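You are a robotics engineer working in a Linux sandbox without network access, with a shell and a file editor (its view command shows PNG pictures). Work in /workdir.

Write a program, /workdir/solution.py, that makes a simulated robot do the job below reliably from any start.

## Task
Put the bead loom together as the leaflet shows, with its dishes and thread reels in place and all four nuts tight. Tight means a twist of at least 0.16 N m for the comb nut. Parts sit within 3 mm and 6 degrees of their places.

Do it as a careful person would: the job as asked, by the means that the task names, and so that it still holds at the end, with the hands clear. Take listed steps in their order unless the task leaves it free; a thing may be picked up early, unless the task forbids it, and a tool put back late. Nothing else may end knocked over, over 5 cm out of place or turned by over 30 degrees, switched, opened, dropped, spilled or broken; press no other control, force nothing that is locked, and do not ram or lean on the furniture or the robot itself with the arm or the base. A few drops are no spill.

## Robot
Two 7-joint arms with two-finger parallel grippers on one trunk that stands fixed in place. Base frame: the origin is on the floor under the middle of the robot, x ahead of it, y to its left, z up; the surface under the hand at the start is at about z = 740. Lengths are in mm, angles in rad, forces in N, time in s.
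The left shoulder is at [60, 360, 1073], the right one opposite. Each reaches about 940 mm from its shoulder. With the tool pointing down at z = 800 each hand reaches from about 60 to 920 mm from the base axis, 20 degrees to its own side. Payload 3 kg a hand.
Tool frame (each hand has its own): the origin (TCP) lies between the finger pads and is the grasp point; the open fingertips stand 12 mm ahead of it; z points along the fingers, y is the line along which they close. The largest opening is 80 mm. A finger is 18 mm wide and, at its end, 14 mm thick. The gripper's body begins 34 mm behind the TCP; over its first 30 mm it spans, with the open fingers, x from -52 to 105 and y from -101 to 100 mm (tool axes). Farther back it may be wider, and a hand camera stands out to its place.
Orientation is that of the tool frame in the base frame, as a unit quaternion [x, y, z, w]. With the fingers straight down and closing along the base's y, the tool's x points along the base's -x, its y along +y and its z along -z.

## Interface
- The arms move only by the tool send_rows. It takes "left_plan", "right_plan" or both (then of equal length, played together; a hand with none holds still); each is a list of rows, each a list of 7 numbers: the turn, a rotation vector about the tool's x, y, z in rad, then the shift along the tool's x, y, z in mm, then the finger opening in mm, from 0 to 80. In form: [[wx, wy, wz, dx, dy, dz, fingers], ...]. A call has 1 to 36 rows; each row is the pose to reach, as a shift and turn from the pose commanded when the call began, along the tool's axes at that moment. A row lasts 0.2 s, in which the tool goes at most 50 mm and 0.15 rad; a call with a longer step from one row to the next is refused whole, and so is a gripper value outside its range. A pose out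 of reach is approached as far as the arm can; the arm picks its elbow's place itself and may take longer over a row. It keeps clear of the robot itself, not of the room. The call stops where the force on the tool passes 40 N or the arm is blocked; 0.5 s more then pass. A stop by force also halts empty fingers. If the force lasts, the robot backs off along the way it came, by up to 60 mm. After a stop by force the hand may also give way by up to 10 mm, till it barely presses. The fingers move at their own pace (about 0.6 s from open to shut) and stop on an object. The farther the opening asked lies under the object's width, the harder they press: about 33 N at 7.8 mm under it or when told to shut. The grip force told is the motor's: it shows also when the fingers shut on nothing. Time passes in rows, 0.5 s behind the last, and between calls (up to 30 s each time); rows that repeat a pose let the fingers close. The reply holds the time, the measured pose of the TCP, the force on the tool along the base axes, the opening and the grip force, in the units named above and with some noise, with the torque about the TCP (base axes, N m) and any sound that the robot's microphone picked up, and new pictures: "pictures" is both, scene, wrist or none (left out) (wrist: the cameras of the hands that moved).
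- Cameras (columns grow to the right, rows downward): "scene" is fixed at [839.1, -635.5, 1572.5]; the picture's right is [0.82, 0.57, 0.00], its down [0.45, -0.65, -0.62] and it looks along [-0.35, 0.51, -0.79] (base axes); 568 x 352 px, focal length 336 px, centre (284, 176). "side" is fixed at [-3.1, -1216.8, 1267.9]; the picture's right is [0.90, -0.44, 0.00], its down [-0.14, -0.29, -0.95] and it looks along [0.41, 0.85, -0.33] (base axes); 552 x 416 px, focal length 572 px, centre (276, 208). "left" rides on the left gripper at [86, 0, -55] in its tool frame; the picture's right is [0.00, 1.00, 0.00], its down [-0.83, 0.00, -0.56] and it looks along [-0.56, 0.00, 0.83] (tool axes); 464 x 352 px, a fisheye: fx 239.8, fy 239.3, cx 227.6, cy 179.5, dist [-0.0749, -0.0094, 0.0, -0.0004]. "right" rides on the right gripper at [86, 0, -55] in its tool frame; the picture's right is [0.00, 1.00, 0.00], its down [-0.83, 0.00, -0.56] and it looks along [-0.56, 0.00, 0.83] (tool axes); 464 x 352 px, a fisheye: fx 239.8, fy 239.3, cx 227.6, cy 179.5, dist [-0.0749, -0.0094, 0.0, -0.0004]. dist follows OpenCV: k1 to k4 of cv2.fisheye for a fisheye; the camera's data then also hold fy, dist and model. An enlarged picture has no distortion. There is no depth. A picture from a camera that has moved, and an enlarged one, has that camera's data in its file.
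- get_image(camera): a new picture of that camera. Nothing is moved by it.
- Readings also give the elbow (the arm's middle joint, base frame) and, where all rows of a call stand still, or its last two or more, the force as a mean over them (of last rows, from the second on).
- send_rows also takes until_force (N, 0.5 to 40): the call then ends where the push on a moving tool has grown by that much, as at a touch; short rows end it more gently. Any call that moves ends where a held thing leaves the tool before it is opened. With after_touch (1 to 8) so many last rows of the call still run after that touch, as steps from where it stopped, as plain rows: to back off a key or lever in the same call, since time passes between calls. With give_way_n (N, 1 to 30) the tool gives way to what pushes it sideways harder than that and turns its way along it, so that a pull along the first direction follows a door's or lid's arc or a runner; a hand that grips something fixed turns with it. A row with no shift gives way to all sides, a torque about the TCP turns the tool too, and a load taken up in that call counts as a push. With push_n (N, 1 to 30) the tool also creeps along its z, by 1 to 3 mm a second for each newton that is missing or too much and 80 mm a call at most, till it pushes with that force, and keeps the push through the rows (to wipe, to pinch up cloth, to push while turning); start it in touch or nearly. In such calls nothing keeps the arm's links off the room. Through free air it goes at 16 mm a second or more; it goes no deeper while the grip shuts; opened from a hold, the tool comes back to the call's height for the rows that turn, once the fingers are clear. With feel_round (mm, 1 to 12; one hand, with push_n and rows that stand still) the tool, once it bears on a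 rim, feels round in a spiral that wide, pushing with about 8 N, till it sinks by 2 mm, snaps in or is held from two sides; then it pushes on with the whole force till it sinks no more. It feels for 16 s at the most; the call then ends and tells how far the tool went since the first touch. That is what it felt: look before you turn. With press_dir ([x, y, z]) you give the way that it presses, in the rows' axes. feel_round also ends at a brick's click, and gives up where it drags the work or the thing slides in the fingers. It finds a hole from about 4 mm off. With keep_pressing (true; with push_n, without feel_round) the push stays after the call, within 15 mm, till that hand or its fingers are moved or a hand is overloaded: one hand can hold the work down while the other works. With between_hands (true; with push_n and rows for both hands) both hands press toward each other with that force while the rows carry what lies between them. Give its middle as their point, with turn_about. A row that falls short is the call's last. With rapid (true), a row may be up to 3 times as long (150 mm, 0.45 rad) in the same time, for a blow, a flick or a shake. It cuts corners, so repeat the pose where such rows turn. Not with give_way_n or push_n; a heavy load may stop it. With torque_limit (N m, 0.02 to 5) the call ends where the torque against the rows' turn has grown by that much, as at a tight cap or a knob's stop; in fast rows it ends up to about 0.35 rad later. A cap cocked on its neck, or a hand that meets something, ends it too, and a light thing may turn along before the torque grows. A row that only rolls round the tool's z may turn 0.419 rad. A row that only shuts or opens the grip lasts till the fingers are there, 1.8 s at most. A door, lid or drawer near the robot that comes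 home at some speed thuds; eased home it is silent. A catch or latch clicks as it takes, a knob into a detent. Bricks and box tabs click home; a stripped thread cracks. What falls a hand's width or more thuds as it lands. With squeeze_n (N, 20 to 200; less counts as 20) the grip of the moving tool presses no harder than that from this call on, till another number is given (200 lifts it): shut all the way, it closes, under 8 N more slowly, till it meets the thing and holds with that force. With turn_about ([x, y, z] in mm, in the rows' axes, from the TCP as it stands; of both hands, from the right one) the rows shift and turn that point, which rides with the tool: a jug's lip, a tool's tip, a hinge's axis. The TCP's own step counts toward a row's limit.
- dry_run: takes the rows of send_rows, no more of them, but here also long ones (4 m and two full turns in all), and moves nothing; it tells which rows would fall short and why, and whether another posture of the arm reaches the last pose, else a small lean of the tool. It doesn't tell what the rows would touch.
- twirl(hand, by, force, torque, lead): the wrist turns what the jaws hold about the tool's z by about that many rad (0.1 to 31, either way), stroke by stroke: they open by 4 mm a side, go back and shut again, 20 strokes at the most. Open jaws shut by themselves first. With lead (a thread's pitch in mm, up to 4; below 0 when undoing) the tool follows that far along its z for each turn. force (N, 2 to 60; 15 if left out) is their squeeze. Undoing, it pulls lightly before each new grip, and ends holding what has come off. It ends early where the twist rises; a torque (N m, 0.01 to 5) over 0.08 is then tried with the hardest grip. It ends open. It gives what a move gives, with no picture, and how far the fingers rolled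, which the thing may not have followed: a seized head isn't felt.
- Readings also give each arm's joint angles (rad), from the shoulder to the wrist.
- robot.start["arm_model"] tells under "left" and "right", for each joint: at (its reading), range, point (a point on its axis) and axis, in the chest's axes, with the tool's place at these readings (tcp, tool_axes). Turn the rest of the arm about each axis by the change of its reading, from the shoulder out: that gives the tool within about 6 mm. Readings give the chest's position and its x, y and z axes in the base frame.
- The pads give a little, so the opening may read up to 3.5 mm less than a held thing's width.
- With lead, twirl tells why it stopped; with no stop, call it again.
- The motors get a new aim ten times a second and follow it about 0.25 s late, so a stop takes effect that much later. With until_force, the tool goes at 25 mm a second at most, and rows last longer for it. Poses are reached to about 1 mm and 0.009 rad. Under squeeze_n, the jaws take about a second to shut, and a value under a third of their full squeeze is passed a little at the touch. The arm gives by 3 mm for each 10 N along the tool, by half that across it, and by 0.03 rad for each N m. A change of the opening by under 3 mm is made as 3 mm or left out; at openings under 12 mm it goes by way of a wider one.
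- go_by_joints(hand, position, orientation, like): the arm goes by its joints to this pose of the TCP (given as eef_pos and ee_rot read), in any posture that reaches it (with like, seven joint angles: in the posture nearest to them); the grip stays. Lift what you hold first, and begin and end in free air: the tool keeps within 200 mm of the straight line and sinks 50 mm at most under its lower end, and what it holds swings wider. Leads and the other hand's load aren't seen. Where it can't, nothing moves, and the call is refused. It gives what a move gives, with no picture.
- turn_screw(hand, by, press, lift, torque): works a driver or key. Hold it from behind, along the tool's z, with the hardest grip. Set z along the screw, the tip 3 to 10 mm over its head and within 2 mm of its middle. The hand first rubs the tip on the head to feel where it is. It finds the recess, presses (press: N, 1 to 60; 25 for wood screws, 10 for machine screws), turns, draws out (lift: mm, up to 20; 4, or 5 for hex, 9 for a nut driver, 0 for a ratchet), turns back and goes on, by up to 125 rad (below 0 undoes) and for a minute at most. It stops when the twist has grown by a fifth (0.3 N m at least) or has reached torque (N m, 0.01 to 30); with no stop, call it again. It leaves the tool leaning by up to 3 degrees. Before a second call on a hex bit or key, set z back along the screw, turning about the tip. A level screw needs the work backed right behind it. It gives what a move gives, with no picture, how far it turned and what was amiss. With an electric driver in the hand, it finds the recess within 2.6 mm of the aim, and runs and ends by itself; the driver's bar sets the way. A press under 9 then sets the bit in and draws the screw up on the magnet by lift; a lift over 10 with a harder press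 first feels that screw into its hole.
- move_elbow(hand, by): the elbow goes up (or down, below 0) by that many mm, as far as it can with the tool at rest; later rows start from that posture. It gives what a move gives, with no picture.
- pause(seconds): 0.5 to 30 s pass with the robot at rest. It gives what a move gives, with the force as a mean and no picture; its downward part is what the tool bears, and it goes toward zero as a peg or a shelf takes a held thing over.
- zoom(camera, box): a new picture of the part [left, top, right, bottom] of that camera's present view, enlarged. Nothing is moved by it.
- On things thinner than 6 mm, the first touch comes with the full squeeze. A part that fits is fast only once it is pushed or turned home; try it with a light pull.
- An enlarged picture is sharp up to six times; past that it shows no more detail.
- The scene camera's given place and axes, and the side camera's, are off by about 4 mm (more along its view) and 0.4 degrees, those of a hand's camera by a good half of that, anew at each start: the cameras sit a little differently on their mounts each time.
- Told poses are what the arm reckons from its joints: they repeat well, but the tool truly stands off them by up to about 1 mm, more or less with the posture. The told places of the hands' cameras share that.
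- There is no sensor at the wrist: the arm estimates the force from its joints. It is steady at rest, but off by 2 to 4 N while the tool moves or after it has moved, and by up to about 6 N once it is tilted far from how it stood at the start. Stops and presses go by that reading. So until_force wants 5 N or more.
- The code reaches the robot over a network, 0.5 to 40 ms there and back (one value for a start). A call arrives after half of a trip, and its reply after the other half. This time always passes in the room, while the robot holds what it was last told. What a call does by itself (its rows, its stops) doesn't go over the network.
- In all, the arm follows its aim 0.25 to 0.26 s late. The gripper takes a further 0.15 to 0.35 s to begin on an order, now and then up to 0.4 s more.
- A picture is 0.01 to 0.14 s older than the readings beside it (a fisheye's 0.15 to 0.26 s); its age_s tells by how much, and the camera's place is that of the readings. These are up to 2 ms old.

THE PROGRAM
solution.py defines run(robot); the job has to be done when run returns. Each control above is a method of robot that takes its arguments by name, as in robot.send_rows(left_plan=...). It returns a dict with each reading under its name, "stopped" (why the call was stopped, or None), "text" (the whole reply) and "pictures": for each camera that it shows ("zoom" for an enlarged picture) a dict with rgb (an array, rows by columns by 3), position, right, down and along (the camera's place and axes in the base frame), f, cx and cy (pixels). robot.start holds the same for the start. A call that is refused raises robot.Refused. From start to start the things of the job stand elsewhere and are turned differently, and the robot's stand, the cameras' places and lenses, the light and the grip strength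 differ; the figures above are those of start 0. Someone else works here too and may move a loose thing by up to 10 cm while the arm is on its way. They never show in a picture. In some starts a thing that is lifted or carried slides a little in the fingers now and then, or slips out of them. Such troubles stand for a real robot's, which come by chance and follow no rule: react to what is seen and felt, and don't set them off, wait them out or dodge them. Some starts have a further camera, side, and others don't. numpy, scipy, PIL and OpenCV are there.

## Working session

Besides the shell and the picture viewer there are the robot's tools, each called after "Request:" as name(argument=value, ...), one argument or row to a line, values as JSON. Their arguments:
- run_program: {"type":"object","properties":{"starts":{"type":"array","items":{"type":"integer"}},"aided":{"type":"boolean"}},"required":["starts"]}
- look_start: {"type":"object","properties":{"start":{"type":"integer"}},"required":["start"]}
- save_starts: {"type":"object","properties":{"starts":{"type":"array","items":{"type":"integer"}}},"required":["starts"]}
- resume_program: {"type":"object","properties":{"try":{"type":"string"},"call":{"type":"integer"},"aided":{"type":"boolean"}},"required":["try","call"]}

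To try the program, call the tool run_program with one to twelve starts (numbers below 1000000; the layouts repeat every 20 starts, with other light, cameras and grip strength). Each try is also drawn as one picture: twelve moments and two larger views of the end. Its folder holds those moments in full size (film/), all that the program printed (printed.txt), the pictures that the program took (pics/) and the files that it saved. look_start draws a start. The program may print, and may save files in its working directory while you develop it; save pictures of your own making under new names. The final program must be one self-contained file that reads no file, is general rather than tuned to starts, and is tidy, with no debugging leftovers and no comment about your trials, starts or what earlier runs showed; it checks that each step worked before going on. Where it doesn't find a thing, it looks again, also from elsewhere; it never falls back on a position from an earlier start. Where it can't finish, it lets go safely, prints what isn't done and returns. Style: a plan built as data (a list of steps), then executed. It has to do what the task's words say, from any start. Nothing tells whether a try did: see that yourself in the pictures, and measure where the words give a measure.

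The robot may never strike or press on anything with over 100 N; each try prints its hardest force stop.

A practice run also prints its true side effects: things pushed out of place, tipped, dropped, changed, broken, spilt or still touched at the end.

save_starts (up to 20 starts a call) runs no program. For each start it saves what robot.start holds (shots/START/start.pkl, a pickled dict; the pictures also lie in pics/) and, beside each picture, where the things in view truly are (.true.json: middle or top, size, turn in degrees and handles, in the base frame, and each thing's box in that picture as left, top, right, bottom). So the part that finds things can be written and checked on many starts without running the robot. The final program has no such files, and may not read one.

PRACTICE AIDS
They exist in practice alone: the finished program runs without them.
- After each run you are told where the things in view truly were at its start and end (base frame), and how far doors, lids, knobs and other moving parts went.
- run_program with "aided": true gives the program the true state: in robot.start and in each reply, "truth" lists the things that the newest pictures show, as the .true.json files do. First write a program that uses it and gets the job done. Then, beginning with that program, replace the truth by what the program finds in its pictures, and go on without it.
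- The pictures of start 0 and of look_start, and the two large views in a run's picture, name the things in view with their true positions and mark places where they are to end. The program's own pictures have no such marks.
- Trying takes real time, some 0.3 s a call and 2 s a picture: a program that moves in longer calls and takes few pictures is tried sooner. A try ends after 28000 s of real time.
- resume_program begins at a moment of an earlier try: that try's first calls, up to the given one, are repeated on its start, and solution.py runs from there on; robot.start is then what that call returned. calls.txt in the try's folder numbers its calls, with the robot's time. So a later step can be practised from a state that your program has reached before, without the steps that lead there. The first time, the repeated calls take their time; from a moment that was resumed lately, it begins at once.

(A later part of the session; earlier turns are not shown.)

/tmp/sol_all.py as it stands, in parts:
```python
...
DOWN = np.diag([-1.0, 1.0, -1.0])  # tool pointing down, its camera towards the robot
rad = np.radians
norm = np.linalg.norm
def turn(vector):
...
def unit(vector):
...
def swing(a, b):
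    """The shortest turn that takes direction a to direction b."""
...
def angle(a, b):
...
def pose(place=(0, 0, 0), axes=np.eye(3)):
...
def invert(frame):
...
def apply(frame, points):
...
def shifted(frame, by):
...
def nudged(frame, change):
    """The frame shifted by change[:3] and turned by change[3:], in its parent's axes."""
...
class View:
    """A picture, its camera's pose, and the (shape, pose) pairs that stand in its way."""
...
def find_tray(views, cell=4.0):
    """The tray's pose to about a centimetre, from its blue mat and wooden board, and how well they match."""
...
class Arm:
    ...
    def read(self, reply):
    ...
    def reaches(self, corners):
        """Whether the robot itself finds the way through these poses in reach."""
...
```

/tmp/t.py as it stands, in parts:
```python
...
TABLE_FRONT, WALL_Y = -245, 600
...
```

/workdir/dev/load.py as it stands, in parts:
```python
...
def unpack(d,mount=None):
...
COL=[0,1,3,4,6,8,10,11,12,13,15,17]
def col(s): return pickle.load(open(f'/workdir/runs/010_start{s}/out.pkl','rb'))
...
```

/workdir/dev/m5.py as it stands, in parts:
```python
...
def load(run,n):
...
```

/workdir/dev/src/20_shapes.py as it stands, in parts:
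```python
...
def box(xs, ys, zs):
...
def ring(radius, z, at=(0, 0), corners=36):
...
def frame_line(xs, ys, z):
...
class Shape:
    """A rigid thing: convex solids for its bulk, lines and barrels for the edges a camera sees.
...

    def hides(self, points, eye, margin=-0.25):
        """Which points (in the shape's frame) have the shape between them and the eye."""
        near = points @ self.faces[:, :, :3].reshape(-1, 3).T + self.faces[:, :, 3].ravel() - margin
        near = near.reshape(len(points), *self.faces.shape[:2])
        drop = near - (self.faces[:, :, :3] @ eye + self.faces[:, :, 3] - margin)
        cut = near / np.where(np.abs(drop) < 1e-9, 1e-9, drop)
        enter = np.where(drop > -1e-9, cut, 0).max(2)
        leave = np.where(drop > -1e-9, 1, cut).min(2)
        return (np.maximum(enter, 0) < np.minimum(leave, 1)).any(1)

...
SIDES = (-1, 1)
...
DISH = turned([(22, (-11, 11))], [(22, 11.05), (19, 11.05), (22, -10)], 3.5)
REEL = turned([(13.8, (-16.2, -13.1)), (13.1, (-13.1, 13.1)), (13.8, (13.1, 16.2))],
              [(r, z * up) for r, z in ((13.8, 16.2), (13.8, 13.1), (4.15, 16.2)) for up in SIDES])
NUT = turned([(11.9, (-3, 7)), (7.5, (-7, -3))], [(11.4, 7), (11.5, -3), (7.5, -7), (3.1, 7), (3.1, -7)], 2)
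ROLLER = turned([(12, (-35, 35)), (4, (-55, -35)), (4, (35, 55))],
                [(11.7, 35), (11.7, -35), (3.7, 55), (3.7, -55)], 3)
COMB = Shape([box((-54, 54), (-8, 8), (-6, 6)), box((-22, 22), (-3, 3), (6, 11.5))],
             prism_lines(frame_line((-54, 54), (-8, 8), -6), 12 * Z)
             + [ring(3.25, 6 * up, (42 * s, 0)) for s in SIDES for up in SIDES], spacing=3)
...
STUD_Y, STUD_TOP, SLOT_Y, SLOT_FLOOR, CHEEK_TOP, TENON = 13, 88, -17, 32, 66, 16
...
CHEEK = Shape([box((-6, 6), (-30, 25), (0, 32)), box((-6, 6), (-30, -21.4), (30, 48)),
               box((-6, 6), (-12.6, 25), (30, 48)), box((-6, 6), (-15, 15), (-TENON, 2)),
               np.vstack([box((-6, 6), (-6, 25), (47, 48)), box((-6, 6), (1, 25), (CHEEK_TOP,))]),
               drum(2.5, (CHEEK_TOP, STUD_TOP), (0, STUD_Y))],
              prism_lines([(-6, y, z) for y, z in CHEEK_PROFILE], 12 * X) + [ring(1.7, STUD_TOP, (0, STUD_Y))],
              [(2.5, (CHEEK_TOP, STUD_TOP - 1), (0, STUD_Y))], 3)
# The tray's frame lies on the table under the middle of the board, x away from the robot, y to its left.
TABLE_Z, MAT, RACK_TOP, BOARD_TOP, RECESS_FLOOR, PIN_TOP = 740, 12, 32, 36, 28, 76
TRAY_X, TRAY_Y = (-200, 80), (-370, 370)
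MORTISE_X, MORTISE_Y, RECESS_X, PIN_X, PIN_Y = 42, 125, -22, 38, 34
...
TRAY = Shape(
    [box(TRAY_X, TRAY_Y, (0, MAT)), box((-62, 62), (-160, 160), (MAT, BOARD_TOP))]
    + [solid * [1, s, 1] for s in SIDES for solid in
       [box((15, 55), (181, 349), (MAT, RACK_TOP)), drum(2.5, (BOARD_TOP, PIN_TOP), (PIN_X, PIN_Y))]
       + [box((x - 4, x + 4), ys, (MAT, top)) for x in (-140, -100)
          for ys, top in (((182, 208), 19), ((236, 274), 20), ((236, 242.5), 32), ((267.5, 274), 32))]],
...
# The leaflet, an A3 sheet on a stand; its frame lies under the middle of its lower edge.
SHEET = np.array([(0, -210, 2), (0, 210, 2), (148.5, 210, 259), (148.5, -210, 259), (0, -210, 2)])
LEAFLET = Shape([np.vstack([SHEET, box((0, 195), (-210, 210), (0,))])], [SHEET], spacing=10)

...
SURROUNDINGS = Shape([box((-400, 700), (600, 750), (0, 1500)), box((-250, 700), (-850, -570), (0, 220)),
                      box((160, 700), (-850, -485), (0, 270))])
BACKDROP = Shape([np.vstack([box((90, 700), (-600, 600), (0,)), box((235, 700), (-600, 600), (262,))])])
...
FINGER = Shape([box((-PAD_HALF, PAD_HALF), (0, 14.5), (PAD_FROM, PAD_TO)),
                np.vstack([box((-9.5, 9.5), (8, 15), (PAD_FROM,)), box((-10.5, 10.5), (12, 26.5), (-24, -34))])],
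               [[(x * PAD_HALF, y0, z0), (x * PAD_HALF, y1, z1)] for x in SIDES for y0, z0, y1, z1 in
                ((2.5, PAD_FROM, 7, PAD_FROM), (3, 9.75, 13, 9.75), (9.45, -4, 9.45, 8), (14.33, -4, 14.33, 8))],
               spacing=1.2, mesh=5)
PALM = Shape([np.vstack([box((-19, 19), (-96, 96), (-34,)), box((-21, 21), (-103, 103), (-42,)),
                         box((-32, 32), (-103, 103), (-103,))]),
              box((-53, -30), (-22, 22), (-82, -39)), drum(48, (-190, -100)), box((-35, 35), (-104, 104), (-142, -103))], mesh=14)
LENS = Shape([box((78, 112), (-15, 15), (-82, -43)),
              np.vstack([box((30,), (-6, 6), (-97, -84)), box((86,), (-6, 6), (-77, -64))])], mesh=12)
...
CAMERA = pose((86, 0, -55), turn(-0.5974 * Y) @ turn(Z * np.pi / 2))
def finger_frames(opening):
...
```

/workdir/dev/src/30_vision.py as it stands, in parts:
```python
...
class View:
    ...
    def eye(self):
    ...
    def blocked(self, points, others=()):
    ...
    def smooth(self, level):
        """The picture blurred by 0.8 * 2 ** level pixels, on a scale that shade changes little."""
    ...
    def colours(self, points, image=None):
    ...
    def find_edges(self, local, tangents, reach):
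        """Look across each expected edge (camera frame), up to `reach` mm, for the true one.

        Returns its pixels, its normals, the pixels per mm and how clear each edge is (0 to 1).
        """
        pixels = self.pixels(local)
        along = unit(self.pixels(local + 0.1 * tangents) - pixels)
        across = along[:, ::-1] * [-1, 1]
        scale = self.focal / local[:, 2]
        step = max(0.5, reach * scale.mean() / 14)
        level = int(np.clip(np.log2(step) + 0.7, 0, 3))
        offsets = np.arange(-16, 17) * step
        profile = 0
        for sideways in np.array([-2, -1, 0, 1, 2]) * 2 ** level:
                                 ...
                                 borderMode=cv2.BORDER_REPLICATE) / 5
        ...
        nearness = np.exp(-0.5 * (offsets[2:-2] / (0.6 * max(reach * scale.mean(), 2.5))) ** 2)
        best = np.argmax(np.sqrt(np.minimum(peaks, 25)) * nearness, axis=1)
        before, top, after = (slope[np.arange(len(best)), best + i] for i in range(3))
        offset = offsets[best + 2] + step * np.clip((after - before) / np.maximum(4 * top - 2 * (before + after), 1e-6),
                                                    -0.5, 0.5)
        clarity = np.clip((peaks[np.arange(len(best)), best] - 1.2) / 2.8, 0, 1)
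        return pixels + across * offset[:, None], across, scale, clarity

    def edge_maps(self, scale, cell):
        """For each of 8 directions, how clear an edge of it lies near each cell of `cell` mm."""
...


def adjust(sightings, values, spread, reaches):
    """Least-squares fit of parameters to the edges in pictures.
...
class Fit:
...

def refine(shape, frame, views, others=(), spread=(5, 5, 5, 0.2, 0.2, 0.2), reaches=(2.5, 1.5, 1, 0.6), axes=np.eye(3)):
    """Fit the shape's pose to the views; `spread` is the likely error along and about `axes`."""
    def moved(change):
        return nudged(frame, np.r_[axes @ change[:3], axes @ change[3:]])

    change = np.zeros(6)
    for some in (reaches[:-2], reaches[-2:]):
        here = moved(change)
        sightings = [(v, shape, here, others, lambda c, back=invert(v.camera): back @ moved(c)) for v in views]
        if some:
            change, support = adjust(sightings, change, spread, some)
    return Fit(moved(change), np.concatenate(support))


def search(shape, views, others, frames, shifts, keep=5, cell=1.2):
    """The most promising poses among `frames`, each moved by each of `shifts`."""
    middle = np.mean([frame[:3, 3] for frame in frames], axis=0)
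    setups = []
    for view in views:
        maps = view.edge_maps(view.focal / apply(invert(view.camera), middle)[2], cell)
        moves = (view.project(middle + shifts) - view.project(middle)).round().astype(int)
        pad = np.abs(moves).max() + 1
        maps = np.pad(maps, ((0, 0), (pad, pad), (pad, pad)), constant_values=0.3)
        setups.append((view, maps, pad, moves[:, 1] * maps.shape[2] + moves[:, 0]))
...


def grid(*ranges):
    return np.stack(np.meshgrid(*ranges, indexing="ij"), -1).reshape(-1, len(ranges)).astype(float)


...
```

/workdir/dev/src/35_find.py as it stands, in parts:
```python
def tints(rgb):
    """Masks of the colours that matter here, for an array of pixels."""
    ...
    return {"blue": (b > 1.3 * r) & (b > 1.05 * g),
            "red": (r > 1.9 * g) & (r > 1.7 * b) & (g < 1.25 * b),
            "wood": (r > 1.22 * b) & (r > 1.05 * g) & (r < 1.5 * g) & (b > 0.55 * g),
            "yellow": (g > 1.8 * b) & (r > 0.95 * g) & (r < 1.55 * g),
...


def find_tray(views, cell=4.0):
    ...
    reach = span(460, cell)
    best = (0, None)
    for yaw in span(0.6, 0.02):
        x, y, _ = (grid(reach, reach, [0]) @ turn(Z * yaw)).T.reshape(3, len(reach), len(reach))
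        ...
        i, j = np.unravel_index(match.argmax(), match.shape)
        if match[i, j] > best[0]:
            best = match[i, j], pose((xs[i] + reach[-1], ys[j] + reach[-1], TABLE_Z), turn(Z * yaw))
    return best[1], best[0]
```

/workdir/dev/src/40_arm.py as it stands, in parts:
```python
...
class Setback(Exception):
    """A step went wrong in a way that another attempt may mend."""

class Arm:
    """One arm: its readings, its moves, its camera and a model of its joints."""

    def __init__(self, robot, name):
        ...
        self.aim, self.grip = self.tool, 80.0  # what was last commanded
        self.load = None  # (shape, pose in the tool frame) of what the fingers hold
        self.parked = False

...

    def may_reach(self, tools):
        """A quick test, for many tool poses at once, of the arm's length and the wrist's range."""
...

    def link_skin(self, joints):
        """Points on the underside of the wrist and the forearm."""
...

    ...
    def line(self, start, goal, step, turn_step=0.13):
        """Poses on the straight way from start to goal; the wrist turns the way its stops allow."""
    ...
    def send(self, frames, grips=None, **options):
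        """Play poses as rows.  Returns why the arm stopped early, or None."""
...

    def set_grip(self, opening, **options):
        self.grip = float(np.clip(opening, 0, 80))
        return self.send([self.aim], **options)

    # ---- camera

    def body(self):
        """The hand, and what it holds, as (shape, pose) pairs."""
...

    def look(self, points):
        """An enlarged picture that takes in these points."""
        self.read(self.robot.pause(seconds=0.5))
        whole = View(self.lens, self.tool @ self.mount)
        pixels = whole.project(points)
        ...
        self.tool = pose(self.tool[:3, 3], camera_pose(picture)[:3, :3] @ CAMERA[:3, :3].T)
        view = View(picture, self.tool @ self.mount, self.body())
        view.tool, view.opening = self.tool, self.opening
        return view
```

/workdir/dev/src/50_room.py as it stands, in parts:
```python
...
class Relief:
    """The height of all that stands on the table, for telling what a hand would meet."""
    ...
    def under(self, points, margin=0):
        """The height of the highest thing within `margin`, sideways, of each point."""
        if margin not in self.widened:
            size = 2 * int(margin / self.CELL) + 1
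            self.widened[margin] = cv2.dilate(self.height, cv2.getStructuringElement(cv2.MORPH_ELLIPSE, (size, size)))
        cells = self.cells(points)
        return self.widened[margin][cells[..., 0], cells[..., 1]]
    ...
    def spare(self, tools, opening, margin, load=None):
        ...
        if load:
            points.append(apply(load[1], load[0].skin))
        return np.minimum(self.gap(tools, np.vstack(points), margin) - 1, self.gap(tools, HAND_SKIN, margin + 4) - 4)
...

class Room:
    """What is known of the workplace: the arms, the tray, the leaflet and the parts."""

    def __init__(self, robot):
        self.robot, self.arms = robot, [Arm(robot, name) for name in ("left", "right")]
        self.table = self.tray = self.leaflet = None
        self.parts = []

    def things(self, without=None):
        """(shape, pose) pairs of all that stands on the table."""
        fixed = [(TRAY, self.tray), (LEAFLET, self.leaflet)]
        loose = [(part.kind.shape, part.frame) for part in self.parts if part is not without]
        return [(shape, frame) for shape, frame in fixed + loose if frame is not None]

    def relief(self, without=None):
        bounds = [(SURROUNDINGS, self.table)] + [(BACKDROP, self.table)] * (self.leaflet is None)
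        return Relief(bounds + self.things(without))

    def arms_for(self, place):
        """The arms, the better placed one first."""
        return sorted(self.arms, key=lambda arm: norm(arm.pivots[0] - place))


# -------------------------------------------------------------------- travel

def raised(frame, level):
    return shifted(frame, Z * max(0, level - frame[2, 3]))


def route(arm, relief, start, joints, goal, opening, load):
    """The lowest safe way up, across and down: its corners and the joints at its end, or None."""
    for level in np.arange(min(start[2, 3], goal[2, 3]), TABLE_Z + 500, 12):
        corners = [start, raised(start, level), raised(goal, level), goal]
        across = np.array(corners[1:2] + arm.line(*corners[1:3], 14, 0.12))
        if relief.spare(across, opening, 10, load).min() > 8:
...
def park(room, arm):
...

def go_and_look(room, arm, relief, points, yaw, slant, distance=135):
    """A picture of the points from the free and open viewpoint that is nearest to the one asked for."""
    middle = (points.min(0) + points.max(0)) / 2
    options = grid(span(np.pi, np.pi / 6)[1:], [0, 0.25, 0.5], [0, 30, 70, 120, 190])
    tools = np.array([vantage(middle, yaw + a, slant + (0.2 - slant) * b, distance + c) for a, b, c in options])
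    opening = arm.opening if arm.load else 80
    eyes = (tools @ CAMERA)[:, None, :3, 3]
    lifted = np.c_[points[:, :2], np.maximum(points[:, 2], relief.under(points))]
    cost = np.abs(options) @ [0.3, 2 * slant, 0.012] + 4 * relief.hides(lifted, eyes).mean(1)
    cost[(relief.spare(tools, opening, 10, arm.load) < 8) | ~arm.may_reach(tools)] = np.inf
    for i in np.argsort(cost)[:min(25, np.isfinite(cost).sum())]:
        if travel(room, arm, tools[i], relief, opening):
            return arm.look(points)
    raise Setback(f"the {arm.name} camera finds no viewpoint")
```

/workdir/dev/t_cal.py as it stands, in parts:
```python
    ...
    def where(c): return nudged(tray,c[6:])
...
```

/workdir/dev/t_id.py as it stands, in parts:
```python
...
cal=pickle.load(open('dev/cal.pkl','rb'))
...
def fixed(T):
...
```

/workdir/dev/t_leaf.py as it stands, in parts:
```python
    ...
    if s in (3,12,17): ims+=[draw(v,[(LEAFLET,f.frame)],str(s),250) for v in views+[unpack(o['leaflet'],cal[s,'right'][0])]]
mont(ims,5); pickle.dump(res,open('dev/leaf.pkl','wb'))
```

```bash
cd /workdir/dev; cat > src/25_kinds.py <<'E'
# ------------------------------------------------------------- kinds of part

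def grid(*ranges):
    return np.stack(np.meshgrid(*ranges, indexing="ij"), -1).reshape(-1, len(ranges)).astype(float)


def span(reach, step):
    return np.arange(-round(reach / step), round(reach / step) + 1) * step


def leanings(up_to, step=rad(15)):
    """Turns that tip the z axis over, towards every side, by up to this angle."""
    return [turn(Z * a) @ turn(Y * tilt) for tilt in np.arange(0, up_to + 0.01, step)
            for a in np.linspace(0, 2 * np.pi, max(1, round(2 * np.pi * np.sin(tilt) / step)), endpoint=False)]


SPINS = np.array([pose(axes=turn(Z * a)) for a in rad(np.arange(0, 360, 15))])
EITHER_END = np.vstack([SPINS, SPINS @ pose(axes=turn(X * np.pi))])
EVERY_FACE = [turn(Z * a) @ swing(up, Z) for up in (X, -X, Y, -Y, Z, -Z) for a in rad(np.arange(0, 360, 6))]


class Grips:
    """The ways to hold a part across one of its widths: tool poses in the part's frame, and their costs.

    The fingers close through one of `points`, which then lies one of `depths` ahead of the TCP.
    The first point and the first depth are the best.
    """

    def __init__(self, width, points, depths, yaws=(0,), cost=0.0):
        self.width, frames, costs = width, [], []
        for (i, point), (j, depth) in itertools.product(enumerate(points), enumerate(depths)):
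            for yaw, pitch, aside in grid(yaws, span(np.pi, rad(7.5))[1:], (0, -4, 4)):
                axes = turn(Z * yaw) @ turn(Y * pitch) @ DOWN
                frames.append(pose(point - axes @ [aside, 0, depth], axes))
                costs.append(cost + 0.1 * (i + j) + 0.06 * abs(aside))
        self.frames, self.costs = np.array(frames), np.array(costs)


@dataclass(eq=False)
class Kind:
    name: str
    shape: Shape
    twins: np.ndarray  # turns that leave the part looking the same
    attitudes: list  # the ways it may be found lying
    rests: list  # its axes that point up when it lies still; the seat's come first
    grips: list
    entry: float  # how far it slides into its seat
    tint: str = None
    screwed: bool = False

    @property
    def round(self):
        return len(self.twins) >= len(SPINS)


@dataclass(eq=False)
class Part:
    kind: Kind
    frame: np.ndarray
    seated: bool = False


BEAD_DISH = Kind("bead dish", DISH, SPINS, leanings(np.pi), [Z, X, -X, -Z], [Grips(44, [6 * Z], (7, 4))], 8)
YELLOW_REEL, GREEN_REEL = (Kind(tint + " reel", REEL, EITHER_END, leanings(np.pi / 2), [Z, -Z, X, -X],
                                [Grips(26, [4 * Z, 0 * Z], (2, 7))], 40, tint) for tint in ("yellow", "green"))
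LOOM_CHEEK = Kind("loom cheek", CHEEK, SPINS[:1], EVERY_FACE, [Z, X, -X, Y, -Y],
                  [Grips(12, [(0, 11, 56), (0, 0, 24)], (4, 8), (-np.pi / 2, np.pi / 2)),
                   Grips(55, [(0, -2.5, 24), (0, -2.5, 38)], (8,), (0, np.pi), 0.5)], TENON)
WARP_ROLLER = Kind("warp roller", ROLLER, EITHER_END, leanings(np.pi / 2, rad(6)), [X, -X, Z, -Z],
                   [Grips(24, [0 * Z], (3, 7))], 16)
WARP_COMB = Kind("warp comb", COMB, SPINS[::12], EVERY_FACE, [Z, Y, -Y, -Z], [Grips(16, [0 * Z], (7,))], 22)
COMB_NUT = Kind("comb nut", NUT, SPINS, leanings(np.pi), [Z, X, -X, -Z], [Grips(23.5, [2 * Z], (6.5, 9))], 5, screwed=True)

E
python - <<'E'
p='src/30_vision.py'; s=open(p).read()
i=s.index('def grid(*ranges):'); s=s[:i].rstrip()+'\n\n'
old=s[s.index('def refine('):s.index('def search(')]
new='''def refine(shape, frame, views, others=(), spread=(5, 5, 5, 0.2, 0.2, 0.2), reaches=(2.5, 1.5, 1, 0.6),
           axes=np.eye(3), riders=()):
    """Fit the shape's pose to the views.

    `spread` is the likely error along and about `axes`; `riders` are (shape, pose in its frame) pairs
    of things that are fixed to it.
    """
    def moved(change):
        return nudged(frame, np.r_[axes @ change[:3], axes @ change[3:]])

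    change = np.zeros(6)
    for some in filter(None, (reaches[:-2], reaches[-2:])):
        sightings = [(view, piece, moved(change) @ at, others, lambda c, back=invert(view.camera), at=at: back @ moved(c) @ at)
                     for view in views for piece, at in [(shape, np.eye(4)), *riders]]
        change, support = adjust(sightings, change, spread, some)
    return Fit(moved(change), np.concatenate(support))


def best(fits):
    return max(fits, key=lambda fit: fit.evidence)


'''
s=s.replace(old,new)
s=s.replace('''    def edge_maps(self, scale, cell):''','''    def sharp_edges(self):
        """For each pixel on a sharp edge: its ray, scaled to fall by 1, and its doubled heading as a complex number."""
        gx, gy = (cv2.Sobel(self.smooth(0), cv2.CV_32F, i, 1 - i, scale=1.25) for i in (1, 0))
        v, u = np.nonzero(cv2.Canny(gx.astype(np.int16), gy.astype(np.int16), 40, 80, L2gradient=True))
        rays = np.c_[(np.c_[u, v] - self.centre) / self.focal, np.ones(len(u))] @ self.camera[:3, :3].T
        heading = ((gx[v, u] + 1j * gy[v, u]) ** 2).sum(1)
        return rays / np.maximum(-rays[:, 2:], 0.1), heading / (np.abs(heading) + 1e-6)

    def edge_maps(self, scale, cell):''')
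s=s.replace("        best = np.argmax(np.sqrt(np.minimum(peaks, 25)) * nearness, axis=1)\n        before, top, after = (slope[np.arange(len(best)), best + i] for i in range(3))\n        offset = offsets[best + 2]","        chosen = np.argmax(np.sqrt(np.minimum(peaks, 25)) * nearness, axis=1)\n        before, top, after = (slope[np.arange(len(chosen)), chosen + i] for i in range(3))\n        offset = offsets[chosen + 2]").replace("peaks[np.arange(len(best)), best]","peaks[np.arange(len(chosen)), chosen]")
s=s.replace('''offset = offsets[chosen + 2] + step * np.clip((after - before) / np.maximum(4 * top - 2 * (before + after), 1e-6),
                                                    -0.5, 0.5)''','''between = (after - before) / np.maximum(4 * top - 2 * (before + after), 1e-6)
        offset = offsets[chosen + 2] + step * np.clip(between, -0.5, 0.5)''')
open(p,'w').write(s)

p='src/20_shapes.py'; s=open(p).read()
s=s.replace('''SHEET = np.array([(0, -210, 2), (0, 210, 2), (148.5, 210, 259), (148.5, -210, 259), (0, -210, 2)])
LEAFLET = Shape([np.vstack([SHEET, box((0, 195), (-210, 210), (0,))])], [SHEET], spacing=10)''',
'''SHEET, BORDER = (apply(pose(2 * Z, turn(-Y * rad(60))), frame_line(xs, (-y, y), 0))
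                 for xs, y in (((0, 297), 210), ((7.5, 270), 200.7)))
LEAFLET = Shape([np.vstack([SHEET, box((0, 195), (-210, 210), (0,))])], [SHEET, BORDER], spacing=10)''')
open(p,'w').write(s)

p='src/35_find.py'; s=open(p).read()
s=s.replace('''            "red": (r > 1.9 * g) & (r > 1.7 * b) & (g < 1.25 * b),\n''','')
s=s.replace("    best = (0, None)\n","    found = (-np.inf, None)\n").replace("if match[i, j] > best[0]:\n            best =","if match[i, j] > found[0]:\n            found =").replace("return best[1], best[0]","return found[::-1]")
s+='''

def squared(kind, frame):
    """The same pose with a round part's y axis level, or along the base's y if it stands upright."""
    if not kind.round:
        return frame
    y = unit(np.cross(Z, frame[:3, 2]) + 0.005 * Y)
    x = unit(np.cross(y, frame[:3, 2]))
    return pose(frame[:3, 3], np.c_[x, np.cross(frame[:3, 2], x), frame[:3, 2]])


def levelled(kind, fit, views, others):
    """The fit with the part lying squarely on one of its rests, if the pictures agree with that."""
    frame = squared(kind, fit.frame)
    up = max(kind.rests @ frame[:3, :3].T, key=lambda axis: axis[2])
    if angle(up, Z) < rad(12):
        frame = pose(frame[:3, 3], swing(up, Z) @ frame[:3, :3])
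        level = refine(kind.shape, frame, views, others, (2, 2, 2, 0.001, 0.001, 0.05), (1.5, 1, 0.6))
        if level.evidence > fit.evidence - 0.4:
            fit = level
    return Fit(squared(kind, fit.frame), fit.support)


def fit_near(kind, views, others, spot, floors):
    """The best pose of such a part, however it lies, near the spot and on ground between the two `floors`."""
    shape, cell = kind.shape, max(2.4, kind.shape.radius / 15)
    frames = [pose((*spot[:2], floors[0] - (shape.corners @ axes[2]).min()), axes) for axes in kind.attitudes]
    rough = grid(span(9 * cell, cell), span(9 * cell, cell), np.arange(0, floors[1] - floors[0] + 4.1, 4))
    fits = [refine(shape, frame, views, others, reaches=(2 * cell, 3, 2, 1.5, 1, 0.6))
            for frame in search(shape, views, others, frames, rough, 4, cell)]
    frames = [pose(best(fits).frame[:3, 3], axes) for axes in kind.attitudes]
    fine = grid(span(2 * cell, cell / 2), span(2 * cell, cell / 2), span(4, 2))
    fits += [refine(shape, frame, views, others) for frame in search(shape, views, others, frames, fine, 4, cell / 2)]
    return levelled(kind, best(fits), views, others)


def thread_tint(frame, views):
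    """The colour of the thread on the reel at `frame`."""
    wound = apply(frame, np.vstack([ring(13.1, z) for z in span(10, 2)]))
    shown = [tints(view.colours(wound[None])[0][~view.blocked(wound, [(REEL, frame)])]) for view in views]
    return max(("yellow", "green"), key=lambda tint: sum(masks[tint].sum() for masks in shown))


def identify(kinds, views, others, spot, floors):
    """The kind of part that the views show near the spot and its fit, or None."""
    fits = {shape: fit_near(kind, views, others, spot, floors) for shape, kind in {k.shape: k for k in kinds}.items()}
    fit = best(fits.values())
    for kind in kinds:
        if fits[kind.shape] is fit and (not kind.tint or kind.tint == thread_tint(fit.frame, views)):
            return kind, fit
    return None, Fit(fit.frame, np.empty(0))

'''
open(p,'w').write(s)
E
cat > t_id3.py <<'E'
from t_id import *
KK=[BEAD_DISH,YELLOW_REEL,GREEN_REEL,COMB_NUT]
def one(s):
    o=col(s); res=[]; rng=np.random.default_rng(s)
    for i,t in enumerate(o['truth']):
        ks=[k for k in (0,1) if f'thing_{i}_{k}' in o]
        if not ks: continue
        n=o[f'thing_{i}_{ks[0]}']['arm']; m,T=cal[s,n]
        views=[unpack(o[f'thing_{i}_{k}'],m) for k in ks]
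        c=np.array(t['centre']); spot=c+rng.uniform(-14,14,3)
        others=[(sh,f) for sh,f in fixed(T) if norm(f[:3,3]-c)<sh.radius+70]
        t0=time.time(); kind,f=identify(KK,views,others,spot,(740,752))
        e=f.frame[:3,3]-c; tl=np.degrees(angle(f.frame[:3,2],Z))
        res.append((s,t['name'],kind and kind.name,t['tilt'],round(tl,1),e,round(f.share,2),round(time.time()-t0,1)))
    return res
if __name__=='__main__':
    with Pool(2) as p: R=sum(p.map(one,[c for c in COL if c!=1]),[])
    for r in R:
        if r[1].split()[-1]!=(r[2] or 'x x').split()[-1] or abs(r[3]-r[4])>2.5 or norm(r[5])>1.7 or r[6]<.73: print(r)
    E=np.array([r[5] for r in R]); print(len(R),E.mean(0),E.std(0),np.mean([r[7] for r in R]),[r[2][0] for r in R if 'reel' in r[1]])
E
OMP_NUM_THREADS=1 OPENBLAS_NUM_THREADS=1 python t_id3.py;  python t_leaf.py
```

```text
(0, 'comb nut', 'comb nut', 0, np.float64(0.0), array([-0.4 ,  1.11,  1.72]), np.float64(0.76), 6.5)
(4, 'comb nut', 'comb nut', 30, np.float64(29.8), array([ 0.07,  0.47, -1.68]), np.float64(0.75), 6.0)
(8, 'comb nut', 'comb nut', 50, np.float64(51.4), array([-1.21,  0.7 ,  1.42]), np.float64(0.77), 5.6)
(17, 'bead dish', 'bead dish', 0, np.float64(0.0), array([-0.18, -0.86,  0.24]), np.float64(0.7), 5.5)
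88 [-0.02  0.23  0.23] [0.53 0.4  0.49] 5.8136363636363635 ['y', 'g', 'y', 'g', 'y', 'g', 'y', 'g', 'y', 'g', 'y', 'g', 'y', 'g', 'y', 'g', 'y', 'g', 'y', 'g', 'y', 'g']
0 [127.32 -22.46  -0.02] [-0.23  0.16 -1.24] [0.65 0.51 0.51 0.59 0.41] 2.1
3 [113.04 -45.64   1.02] [-0.59 -0.28  2.5 ] [0.75 0.75 0.49 0.66 0.65] 2.2
4 [120.5   11.68   0.42] [-0.11 -0.25  2.92] [0.78 0.77 0.78 0.76 0.75] 2.1
6 [137.98  47.47   1.01] [ 0.42 -0.63 -4.24] [0.65 0.65 0.61 0.65 0.54] 2.1
8 [141.56  33.52   0.64] [ 0.31 -0.59 -4.49] [0.69 0.44 0.71 0.72 0.55] 2.2
10 [127.75  14.17   0.78] [-0.06 -0.25 -6.65] [0.77 0.66 0.59 0.77 0.64] 2.2
11 [101.36  -0.83   2.08] [ 0.07 -1.02  0.75] [0.72 0.61 0.63 0.34 0.58] 2.2
12 [127.39 -21.31   2.04] [-0.48 -1.19 -0.7 ] [0.72 0.72 0.67 0.62 0.6 ] 2.1
13 [138.55   1.35   2.03] [-0.23 -1.06  4.07] [0.71 0.71 0.72 0.63 0.35] 2.2
15 [142.89 -52.27   0.39] [-0.3  -0.13  1.98] [0.74 0.73 0.66 0.72 0.56] 2.1
17 [136.91 -12.32   2.06] [-0.92 -1.54  2.07] [0.59 0.55 0.48 0.55 0.26] 2.1
```

```bash
cd /workdir/dev; sed -i 's/if s in (3,12,17): ims+=.*/if s in (0,11,13,17): ims+=[draw(v,[(LEAFLET,f.frame)],str(s),310) for v in [views[1],views[3]]]/; s/mont(ims,5)/mont(ims,4)/' t_leaf.py; rm ../v/a.png; python t_leaf.py >/dev/null
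```

```text
(no output)
```

View /workdir/v/a.png

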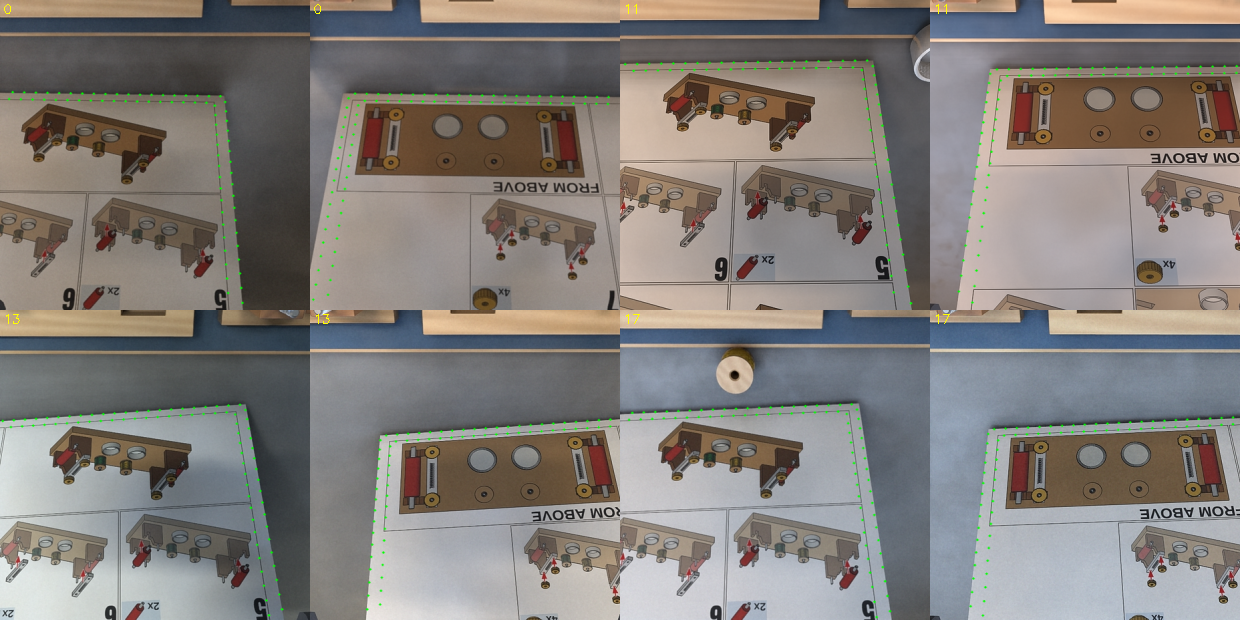

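```bash
cd /workdir/dev; python - <<'E'
p='src/40_arm.py'; s=open(p).read()
s=s.replace('''        self.load = None  # (shape, pose in the tool frame) of what the fingers hold
''','''        self.load = None  # what the fingers hold
''')
s=s.replace('''class Arm:
''','''@dataclass
class Load:
    """A part in the fingers: its pose in the tool frame, the opening it was gripped at and where it came from."""

    kind: Kind
    frame: np.ndarray
    width: float
    origin: np.ndarray


class Arm:
''')
old=s[s.index('    def may_reach('):s.index('    def link_skin(')]
s=s.replace(old,'''    def strain(self, tools):
        """A cost for each of many tool poses that grows towards the ends of the arm's reach and the wrist's turn."""
        away = tools[..., :3, 3] - 207 * tools[..., :3, 2] - self.pivots[0]
        twist = np.arctan2(-tools[..., 0, 1], tools[..., 1, 1]) - np.arctan2(away[..., 1], away[..., 0])
        twist = np.arccos(np.cos(twist + self.side * np.pi / 4)) / 2.7
        stretch = np.abs(norm(away, axis=-1) - 550) / 240
        return np.where((stretch < 1) & (twist < 1), 0.5 * stretch ** 4 + 0.4 * twist ** 4 + 0.05 * twist, np.inf)

''')
s=s.replace('''    def set_grip(self, opening, **options):
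        self.grip = float(np.clip(opening, 0, 80))
        return self.send([self.aim], **options)
''','''    def feel(self, goal, force, step=1.5):
        """Go slowly towards the goal.  Returns whether something pushed back on the way."""
        return self.send(self.line(self.aim, goal, step) + [goal], until_force=force) is not None

    def set_grip(self, opening):
        self.grip = float(np.clip(opening, 0, 80))
        self.send([self.aim])

    def wait(self, seconds):
        self.read(self.robot.pause(seconds=seconds))

    def holds(self):
        """Whether the fingers are still shut on their load."""
        return self.load is not None and self.opening > self.load.width - 5
''')
old=s[s.index('    def body(self):'):s.index('    def look(')]
s=s.replace(old,'''    def hand(self):
        """The palm and the fingers as (shape, pose) pairs."""
        return [(PALM, self.tool)] + [(FINGER, self.tool @ frame) for frame in finger_frames(self.opening)]

''')
s=s.replace("        self.read(self.robot.pause(seconds=0.5))\n        whole","        self.wait(0.5)\n        whole")
s=s.replace('''        view = View(picture, self.tool @ self.mount, self.body())
''','''        held = [(self.load.kind.shape, self.tool @ self.load.frame)] if self.load else []
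        view = View(picture, self.tool @ self.mount, self.hand() + held)
''')
open(p,'w').write(s)

p='src/50_room.py'; s=open(p).read()
s=s.replace('''        """The height of the highest thing within `margin`, sideways, of each point."""
        if margin not in self.widened:
            size = 2 * int(margin / self.CELL) + 1
            self.widened[margin] = cv2.dilate(self.height, cv2.getStructuringElement(cv2.MORPH_ELLIPSE, (size, size)))
''','''        """The greatest height within `margin`, sideways, of each point; for a margin below zero, the least."""
        if margin not in self.widened:
            disc = cv2.getStructuringElement(cv2.MORPH_ELLIPSE, (2 * int(abs(margin) / self.CELL) + 1,) * 2)
            self.widened[margin] = (cv2.dilate if margin > 0 else cv2.erode)(self.height, disc)
''')
s=s.replace("points.append(apply(load[1], load[0].skin))","points.append(apply(load.frame, load.kind.shape.skin))")
old=s[s.index('class Room:'):s.index('# -------------------------------------------------------------------- travel')]
s=s.replace(old,'''class Room:
    """What is known of the workplace: the arms, the tray, the leaflet and the parts that are not in a hand."""

    def __init__(self, robot):
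        self.robot, self.arms = robot, [Arm(robot, name) for name in ("left", "right")]
        self.table = self.tray = self.leaflet = None
        self.parts = []
        self.failed = []  # tool poses at which something went wrong

    def things(self, without=None, near=None):
        """(shape, pose) pairs of what stands on the table, or of what stands near a place."""
        fixed = [(TRAY, self.tray), (LEAFLET, self.leaflet)]
        loose = [(part.kind.shape, part.frame) for part in self.parts if part is not without]
        return [(shape, frame) for shape, frame in fixed + loose
                if frame is not None and (near is None or norm(frame[:3, 3] - near) < shape.radius + 110)]

    def relief(self, without=None):
        bounds = [(SURROUNDINGS, self.table)] + [(BACKDROP, self.table)] * (self.leaflet is None)
        return Relief(bounds + self.things(without))

    def move_tray(self, frame):
        """Take this as the tray's pose; what stands on it goes along."""
        for part in self.parts:
            local = invert(self.tray) @ part.frame
            if TRAY_X[0] < local[0, 3] < TRAY_X[1] and TRAY_Y[0] < local[1, 3] < TRAY_Y[1]:
                part.frame = frame @ local
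        self.tray = frame

    def arms_for(self, place):
        """The arms, the better placed one first."""
        return sorted(self.arms, key=lambda arm: arm.strain(pose(place, DOWN)) + norm(arm.pivots[0] - place) / 1000)


''')
s=s.replace('''    cost[(relief.spare(tools, opening, 10, arm.load) < 8) | ~arm.may_reach(tools)] = np.inf
''','''    cost[(relief.spare(tools, opening, 10, arm.load) < 8) | np.isinf(arm.strain(tools))] = np.inf
''')
s=s.replace('''def go_and_look(room, arm, relief, points, yaw, slant, distance=135):
    """A picture of the points from the free and open viewpoint that is nearest to the one asked for."""
    middle = (points.min(0) + points.max(0)) / 2''','''def go_and_look(room, arm, points, yaw, slant, distance, opening=80):
    """A picture of the points from the free and open viewpoint that is nearest to the one asked for."""
    relief, middle = room.relief(), (points.min(0) + points.max(0)) / 2''')
s=s.replace("    opening = arm.opening if arm.load else 80\n    eyes","    opening = arm.opening if arm.load else opening\n    eyes")
s=s.replace('''    raise Setback(f"the {arm.name} camera finds no viewpoint")
''','''    raise Setback(f"the {arm.name} camera finds no viewpoint")

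''')
s=s.replace('''def go_and_look(''','''def around(place, reach):
    """Points that span a flattened ball round the place."""
    return place + reach * np.vstack([ring(1, 0, corners=8), [0.6 * Z, -0.6 * Z]])


def go_and_look(''')
open(p,'w').write(s)
E
cat > src/60_survey.py <<'E'
# ------------------------------------------------------------ looking around

CLEAR_FIT = 0.6  # the share of a part's edges that must be seen to believe in it
TILES = [(x, y * s) for s in SIDES for x, y in ((-125, 125), (-125, 375), (100, 375), (100, 125))]


def place_tray(room):
    """Find the tray in the fixed cameras' and the hands' pictures."""
    pictures = room.robot.start["pictures"]
    for attempt in range(3):
        frame, match = find_tray([View(picture) for picture in pictures.values()])
        if match > 0.2:
            return frame
        park(room, room.arms[attempt % 2])
        pictures = {name: room.robot.get_image(camera=name)["pictures"][name] for name in pictures}
    raise Setback("the tray is not to be seen")


def sight_tray(room, arm):
    """Find the board from above, where it may be some centimetres from where it was thought to be."""
    for yaw in (0, -arm.side):
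        view = go_and_look(room, arm, apply(room.tray, box((-100, 100), (-200, 200), (BOARD_TOP,))), yaw, 0.3, 340)
        frames = [nudged(room.tray, [x, y, 0, 0, 0, a]) for x, y, a in grid(span(40, 20), span(40, 20), span(0.12, 0.015))]
        fit = best(refine(TRAY, frame, [view], room.things(), (8, 8, 5, 0.005, 0.005, 0.05), (5, 4, 3, 2, 1))
                   for frame in search(TRAY, [view], (), frames, grid(span(10, 2), span(10, 2), [0]), 4, 2))
        if fit.share > CLEAR_FIT:
            return room.move_tray(on_table(fit.frame))
    raise Setback("the board is not where the tray was seen")


def on_table(frame):
    return pose((*frame[:2, 3], TABLE_Z), swing(frame[:3, 2], Z) @ frame[:3, :3])


def calibrate(room, arm):
    """Find how the camera really sits on the hand, from the board seen from all round and from the fingers."""
    patch = apply(room.tray, box((-66, 66), (5 * arm.side, 165 * arm.side), (BOARD_TOP,)))
    views = [go_and_look(room, arm, patch, -yaw * arm.side, slant, 190, 24)
             for yaw, slant in ((0, 0.2), (0, 0.7), (1.57, 0.5), (3, 0.3))]
    fingers = arm.look(apply(arm.tool, box((-14, 14), (-32, 32), (-12, 16))))
    values, spread = np.zeros(12), [3, 3, 3, 0.005, 0.005, 0.005, 8, 8, 1, 0.002, 0.002, 0.03]
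    for reaches in ((8, 6, 4), (3, 2, 1.5), (1, 0.6, 0.6)):
        for view in views + [fingers]:
            view.camera = view.tool @ nudged(CAMERA, values[:6])
        sightings = [(view, TRAY, nudged(room.tray, values[6:]), room.things(),
                      lambda v, tool=view.tool: invert(tool @ nudged(CAMERA, v[:6])) @ nudged(room.tray, v[6:]))
                     for view in views]
        sightings += [(fingers, FINGER, fingers.tool @ at, (), lambda v, at=at: invert(nudged(CAMERA, v[:6])) @ at)
                      for at in finger_frames(fingers.opening) if reaches[0] < 2]
        values, support = adjust(sightings, values, spread, reaches)
    if np.concatenate(support).mean() < CLEAR_FIT:
        raise Setback(f"the {arm.name} camera's pictures of the board do not agree")
    arm.mount = nudged(CAMERA, values[:6])
    room.move_tray(on_table(nudged(room.tray, values[6:])))


def find_leaflet(room, views):
    """The leaflet's pose from pictures that show its lower edge, or None."""
    def fitted(frames):
        return best(refine(LEAFLET, frame, views, (), (10, 10, 1, 0.005, 0.005, 0.05), (5, 3, 2, 1)) for frame in frames)

    frames = [room.table @ pose((x, y, 0), turn(Z * a)) for x, y, a in grid(140 + span(40, 20), span(80, 20), span(0.24, 0.03))]
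    rough = fitted(search(LEAFLET, views, (), frames, grid(span(10, 2.5), span(10, 2.5), [0]), 6, 2.5))
    fit = fitted(shifted(rough.frame, by) for by in grid(span(8, 8), span(9, 9), [0]))
    return on_table(fit.frame) if fit.share > 0.45 else None


def likeliest_spot(room, views, ruled_out, cell=4):
    """Where the views show the most edges, of all headings, that no known thing accounts for; or None."""
    full, bare = room.relief(), Relief([(TRAY, room.tray)])
    bins = [room.table[i, 3] + span(reach, cell) for i, reach in enumerate((320, 600))]
    disc = cv2.getStructuringElement(cv2.MORPH_ELLIPSE, (11, 11)).astype(np.float32)
    heights, heat = TABLE_Z + np.arange(270, -3, -2), 0
    for view in views:
        rays, heading = view.sharp_edges()
        path = view.eye + rays[:, None] * (view.eye[2] - heights)[:, None]
        hits = path[np.arange(len(rays)), np.argmax(path[..., 2] <= full.under(path, 4), axis=1)]
        odd = (full.under(hits, 4) < bare.under(hits, -8) + 2) & (apply(invert(room.table), hits)[:, 0] > TABLE_FRONT + 3)
        for place, reach in ruled_out:
            odd &= norm(hits[:, :2] - place[:2], axis=1) > reach
        lengths = odd * norm(hits - view.eye, axis=1) / view.focal
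        sums = (np.histogram2d(*(hits - 10 * rays)[:, :2].T, bins, weights=lengths * w)[0] for w in (1, heading.real, heading.imag))
        total, cosine, sine = (cv2.GaussianBlur(cv2.filter2D(s, -1, disc), (0, 0), 2) for s in sums)
        heat = np.maximum(heat, total - np.hypot(cosine, sine))
    i, j = np.unravel_index(heat.argmax(), heat.shape)
    return np.array([bins[0][i] + cell / 2, bins[1][j] + cell / 2, TABLE_Z]) if heat[i, j] > 12 else None


def inspect(room, kinds, spot):
    """Look at the spot closely.  Returns the part of one of these kinds that lies there, or None."""
    reach = 20 + max(1.3 * kind.shape.radius for kind in kinds)
    bare = Relief([(TRAY, room.tray)])
    spot = np.r_[spot[:2], bare.under(spot) + 12]
    floors = bare.under(spot, -24), min(bare.under(spot, 24), TABLE_Z + BOARD_TOP)
    for arm in room.arms_for(spot):
        try:
            views = [go_and_look(room, arm, around(spot, reach), 0, slant, 100 + reach) for slant in (0.15, 0.8)]
            kind, fit = identify(kinds, views, room.things(near=spot), spot, floors)
            if 0.5 < fit.share < 0.72:
                spot = fit.frame[:3, 3]
                views.append(go_and_look(room, arm, around(spot, reach - 15), -1.57 * arm.side, 0.7, 100 + reach))
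                kind, fit = identify(kinds, views, room.things(near=spot), spot, floors)
            return Part(kind, fit.frame) if fit.share > CLEAR_FIT else None
        except Setback:
            continue
    return None


def look_down(room, places, yaw):
    """A picture from high above each of these places, where an arm gets there."""
    views = []
    for place in places:
        for arm in room.arms_for(place):
            try:
                views.append(go_and_look(room, arm, place + box((-130, 130), (-130, 130), (0,)), yaw * arm.side, 0.25, 340))
                break
            except Setback:
                continue
    return views


def look_for(room, kinds, near=None):
    """Find a part of each of these kinds: at `near`, round about it, then all over the table from two sides."""
    wanted, tiles = list(kinds), [apply(room.table, (x, y, 0)) for x, y in TILES]

    def try_spot(spot):
        part = inspect(room, wanted, spot)
        if part:
            room.parts.append(part)
            wanted.remove(part.kind)
        return part

    rounds = [(tiles, 0), (tiles, -1.57)]
    if near is not None and not try_spot(near):
        rounds.insert(0, ([np.r_[near[:2], TABLE_Z]], 0))
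    for places, yaw in rounds:
        if not wanted:
            break
        views = look_down(room, places, yaw)
        if room.leaflet is None:
            room.leaflet = find_leaflet(room, views)
        ruled_out = [(apply(room.tray, (RECESS_X, PIN_Y * s, 0)), 30) for s in SIDES]
        while wanted and len(ruled_out) < 8:
            spot = likeliest_spot(room, views, ruled_out)
            if spot is None:
                break
            if not try_spot(spot):
                ruled_out.append((spot, 25))

E
sed -i 's/^TABLE_Z, MAT, RACK_TOP, BOARD_TOP, RECESS_FLOOR, PIN_TOP = 740, 12, 32, 36, 28, 76/TABLE_Z, TABLE_FRONT = 740, -245\nMAT, RACK_TOP, BOARD_TOP, RECESS_FLOOR, PIN_TOP = 12, 32, 36, 28, 76/' src/20_shapes.py
cat > src/70_choose.py <<'E'
# ---------------------------------------------------------- choosing a grasp

HOVER = 50  # how far above a grasp the hand stops for a last look
PLAY = 12  # how much wider than a part the fingers open


def effort(room, relief, tools, width, most_lean=1.0):
    """What each tool pose costs for leaning and for lack of room; infinite where the open hand does not fit."""
    lean, roll = np.arccos(np.clip(-tools[..., 2, 2], -1, 1)), np.abs(tools[..., 2, 1])
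    cost = np.where((lean < most_lean) & (roll < 0.25), lean ** 2 + 4 * roll, np.inf)
    for margin, penalty in ((2, np.inf), (4, 0.6), (8, 0.3), (14, 0.15)):
        left = np.isfinite(cost)
        spare = relief.spare(tools[left], width + PLAY, margin)
        cost[left] += np.where(spare < 0, penalty, np.clip(0.1 - 0.05 * spare, 0, 1))
    for failed in room.failed:
        cost += 0.7 * alike(tools, failed)
    return cost


def alike(tools, tool):
    """Which of the tool poses are much the same as this one."""
    turned_alike = (tools[..., :3, :3] * tool[:3, :3]).sum((-1, -2)) > 1 + 2 * np.cos(0.2)
    return turned_alike & (norm(tools[..., :3, 3] - tool[:3, 3], axis=-1) < 25)


def options(room, relief, kind, frames, grips, width, most_lean=1.0):
    """Tool poses for each grip (rows) on the part at each of `frames` (columns), and what they cost."""
    tools = frames[None] @ grips[:, None]
    cost = effort(room, relief, tools, width, most_lean)
    left = np.isfinite(cost)
    cost[left] += np.where(clears(kind, grips)[np.nonzero(left)[0]], 0, np.inf)
    return tools, cost


def clears(kind, grips):
    """Which grips keep the palm and the camera off the part itself."""
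    points = (kind.shape.skin - grips[:, None, :3, 3]) @ grips[:, :3, :3]
    return np.array([not (PALM.contains(p, 3).any() or LENS.contains(p, 3).any()) for p in points])


def seat_options(room, relief, kind, seat, grips, width):
    return options(room, relief, kind, seat @ kind.twins, grips, width, 0.05 if kind.screwed else 1.0)


def rest_options(room, relief, kind, rests, grips, width):
    """Like options, for setting the part down on free ground with one of `rests` about upwards."""
    spots, frames, extra = free_spots(room, relief, kind), [], []
    for rank, rest in enumerate(rests):
        closing = np.abs(grips[0, :3, 1] @ rest) < 0.2
        for tip in span(rad(22.5), rad(7.5)) if closing else ():
            axes = swing(rest, Z) @ turn(grips[0, :3, 1] * tip)
            for (spot, price), spin in itertools.product(spots, SPINS[::2]):
                frames.append(pose(spot - Z * (kind.shape.corners @ axes[2]).min(), spin[:3, :3] @ axes))
                extra.append(price + 8 * tip ** 2)
    tools, cost = options(room, relief, kind, np.reshape(frames, (-1, 4, 4)), grips, width)
    return tools, cost + extra


def free_spots(room, relief, kind, count=3):
    """Level, empty places on the mat, the most central and roomy first, each with its cost."""
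    spots = apply(room.tray, grid(np.arange(-170, 0, 10), span(330, 10), [MAT]))
    reach = 2 * int(kind.shape.radius / 2) + 16
    cost = norm(spots - apply(room.tray, (-135, 0, MAT)), axis=1) / 400
    cost += sum(0.2 * (relief.under(spots, reach + more) > spots[:, 2] + 3) for more in (10, 30))
    cost[relief.under(spots, reach) - relief.under(spots, -reach) > 3] = np.inf
    chosen = []
    while len(chosen) < count and np.isfinite(cost.min()):
        chosen.append((spots[cost.argmin()], cost.min()))
        cost[norm(spots - chosen[-1][0], axis=1) < 60] = np.inf
    return chosen


def cheapest(arm, relief, price, ends, width):
    """The grip that costs least over all `ends` (each from options) and that the arm can get to at each.

    Returns the cost, the grip's number and the column chosen at each end; or None.
    """
    costs = [cost + arm.strain(tools) for tools, cost in ends]
    for _ in range(40):
        total = price + sum(cost.min(1, initial=np.inf) for cost in costs)
        if np.isinf(total.min(initial=np.inf)):
            break
        row = total.argmin()
        columns = [cost[row].argmin() for cost in costs]
        start, joints = arm.aim, arm.joints
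        for (tools, _), cost, column in zip(ends, costs, columns):
            way = route(arm, relief, start, joints, tools[row, column], width + PLAY, None)
            if not way:
                cost[alike(tools, tools[row, column])] = np.inf
                break
            start, joints = tools[row, column], way[1]
        else:
            return total[row], row, columns
    return None


@dataclass
class Grasp:
    """A way to take a part: by which arm, which twin of the part's pose, and the tool's pose in that frame."""

    cost: float
    arm: Arm
    part: Part
    twin: np.ndarray
    grip: np.ndarray
    width: float


def choose_grasp(room, parts, goal_options):
    """The best grasp of any of the parts that also serves at a goal; goal_options gives the options there."""
    found = []
    for part in parts:
        kind, relief = part.kind, room.relief(without=part)
        for grips in kind.grips:
            tools, cost = options(room, relief, kind, part.frame @ kind.twins, grips.frames, grips.width)
            rows = np.isfinite(cost).any(1)
            if not rows.any():
                continue
            ends = [(tools[rows], cost[rows]), goal_options(relief, grips.frames[rows], grips.width)]
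            for arm in room.arms:
                choice = cheapest(arm, relief, grips.costs[rows], ends, grips.width)
                if choice:
                    total, row, (column, _) = choice
                    found.append(Grasp(total, arm, part, kind.twins[column], grips.frames[rows][row], grips.width))
    return min(found, key=lambda grasp: grasp.cost, default=None)

E
python - <<'E'
p='src/20_shapes.py'; s=open(p).read()
s=s.replace('''    def hides(self, points, eye, margin=-0.25):''','''    def contains(self, points, margin):
        """Which points (in the shape's frame) lie inside it or within `margin` of it."""
        return ((self.faces[:, :, :3] @ points.T + self.faces[:, :, 3:]).max(1) < margin).any(0)

    def hides(self, points, eye, margin=-0.25):''')
open(p,'w').write(s)
E
```

```text
(no output)
```

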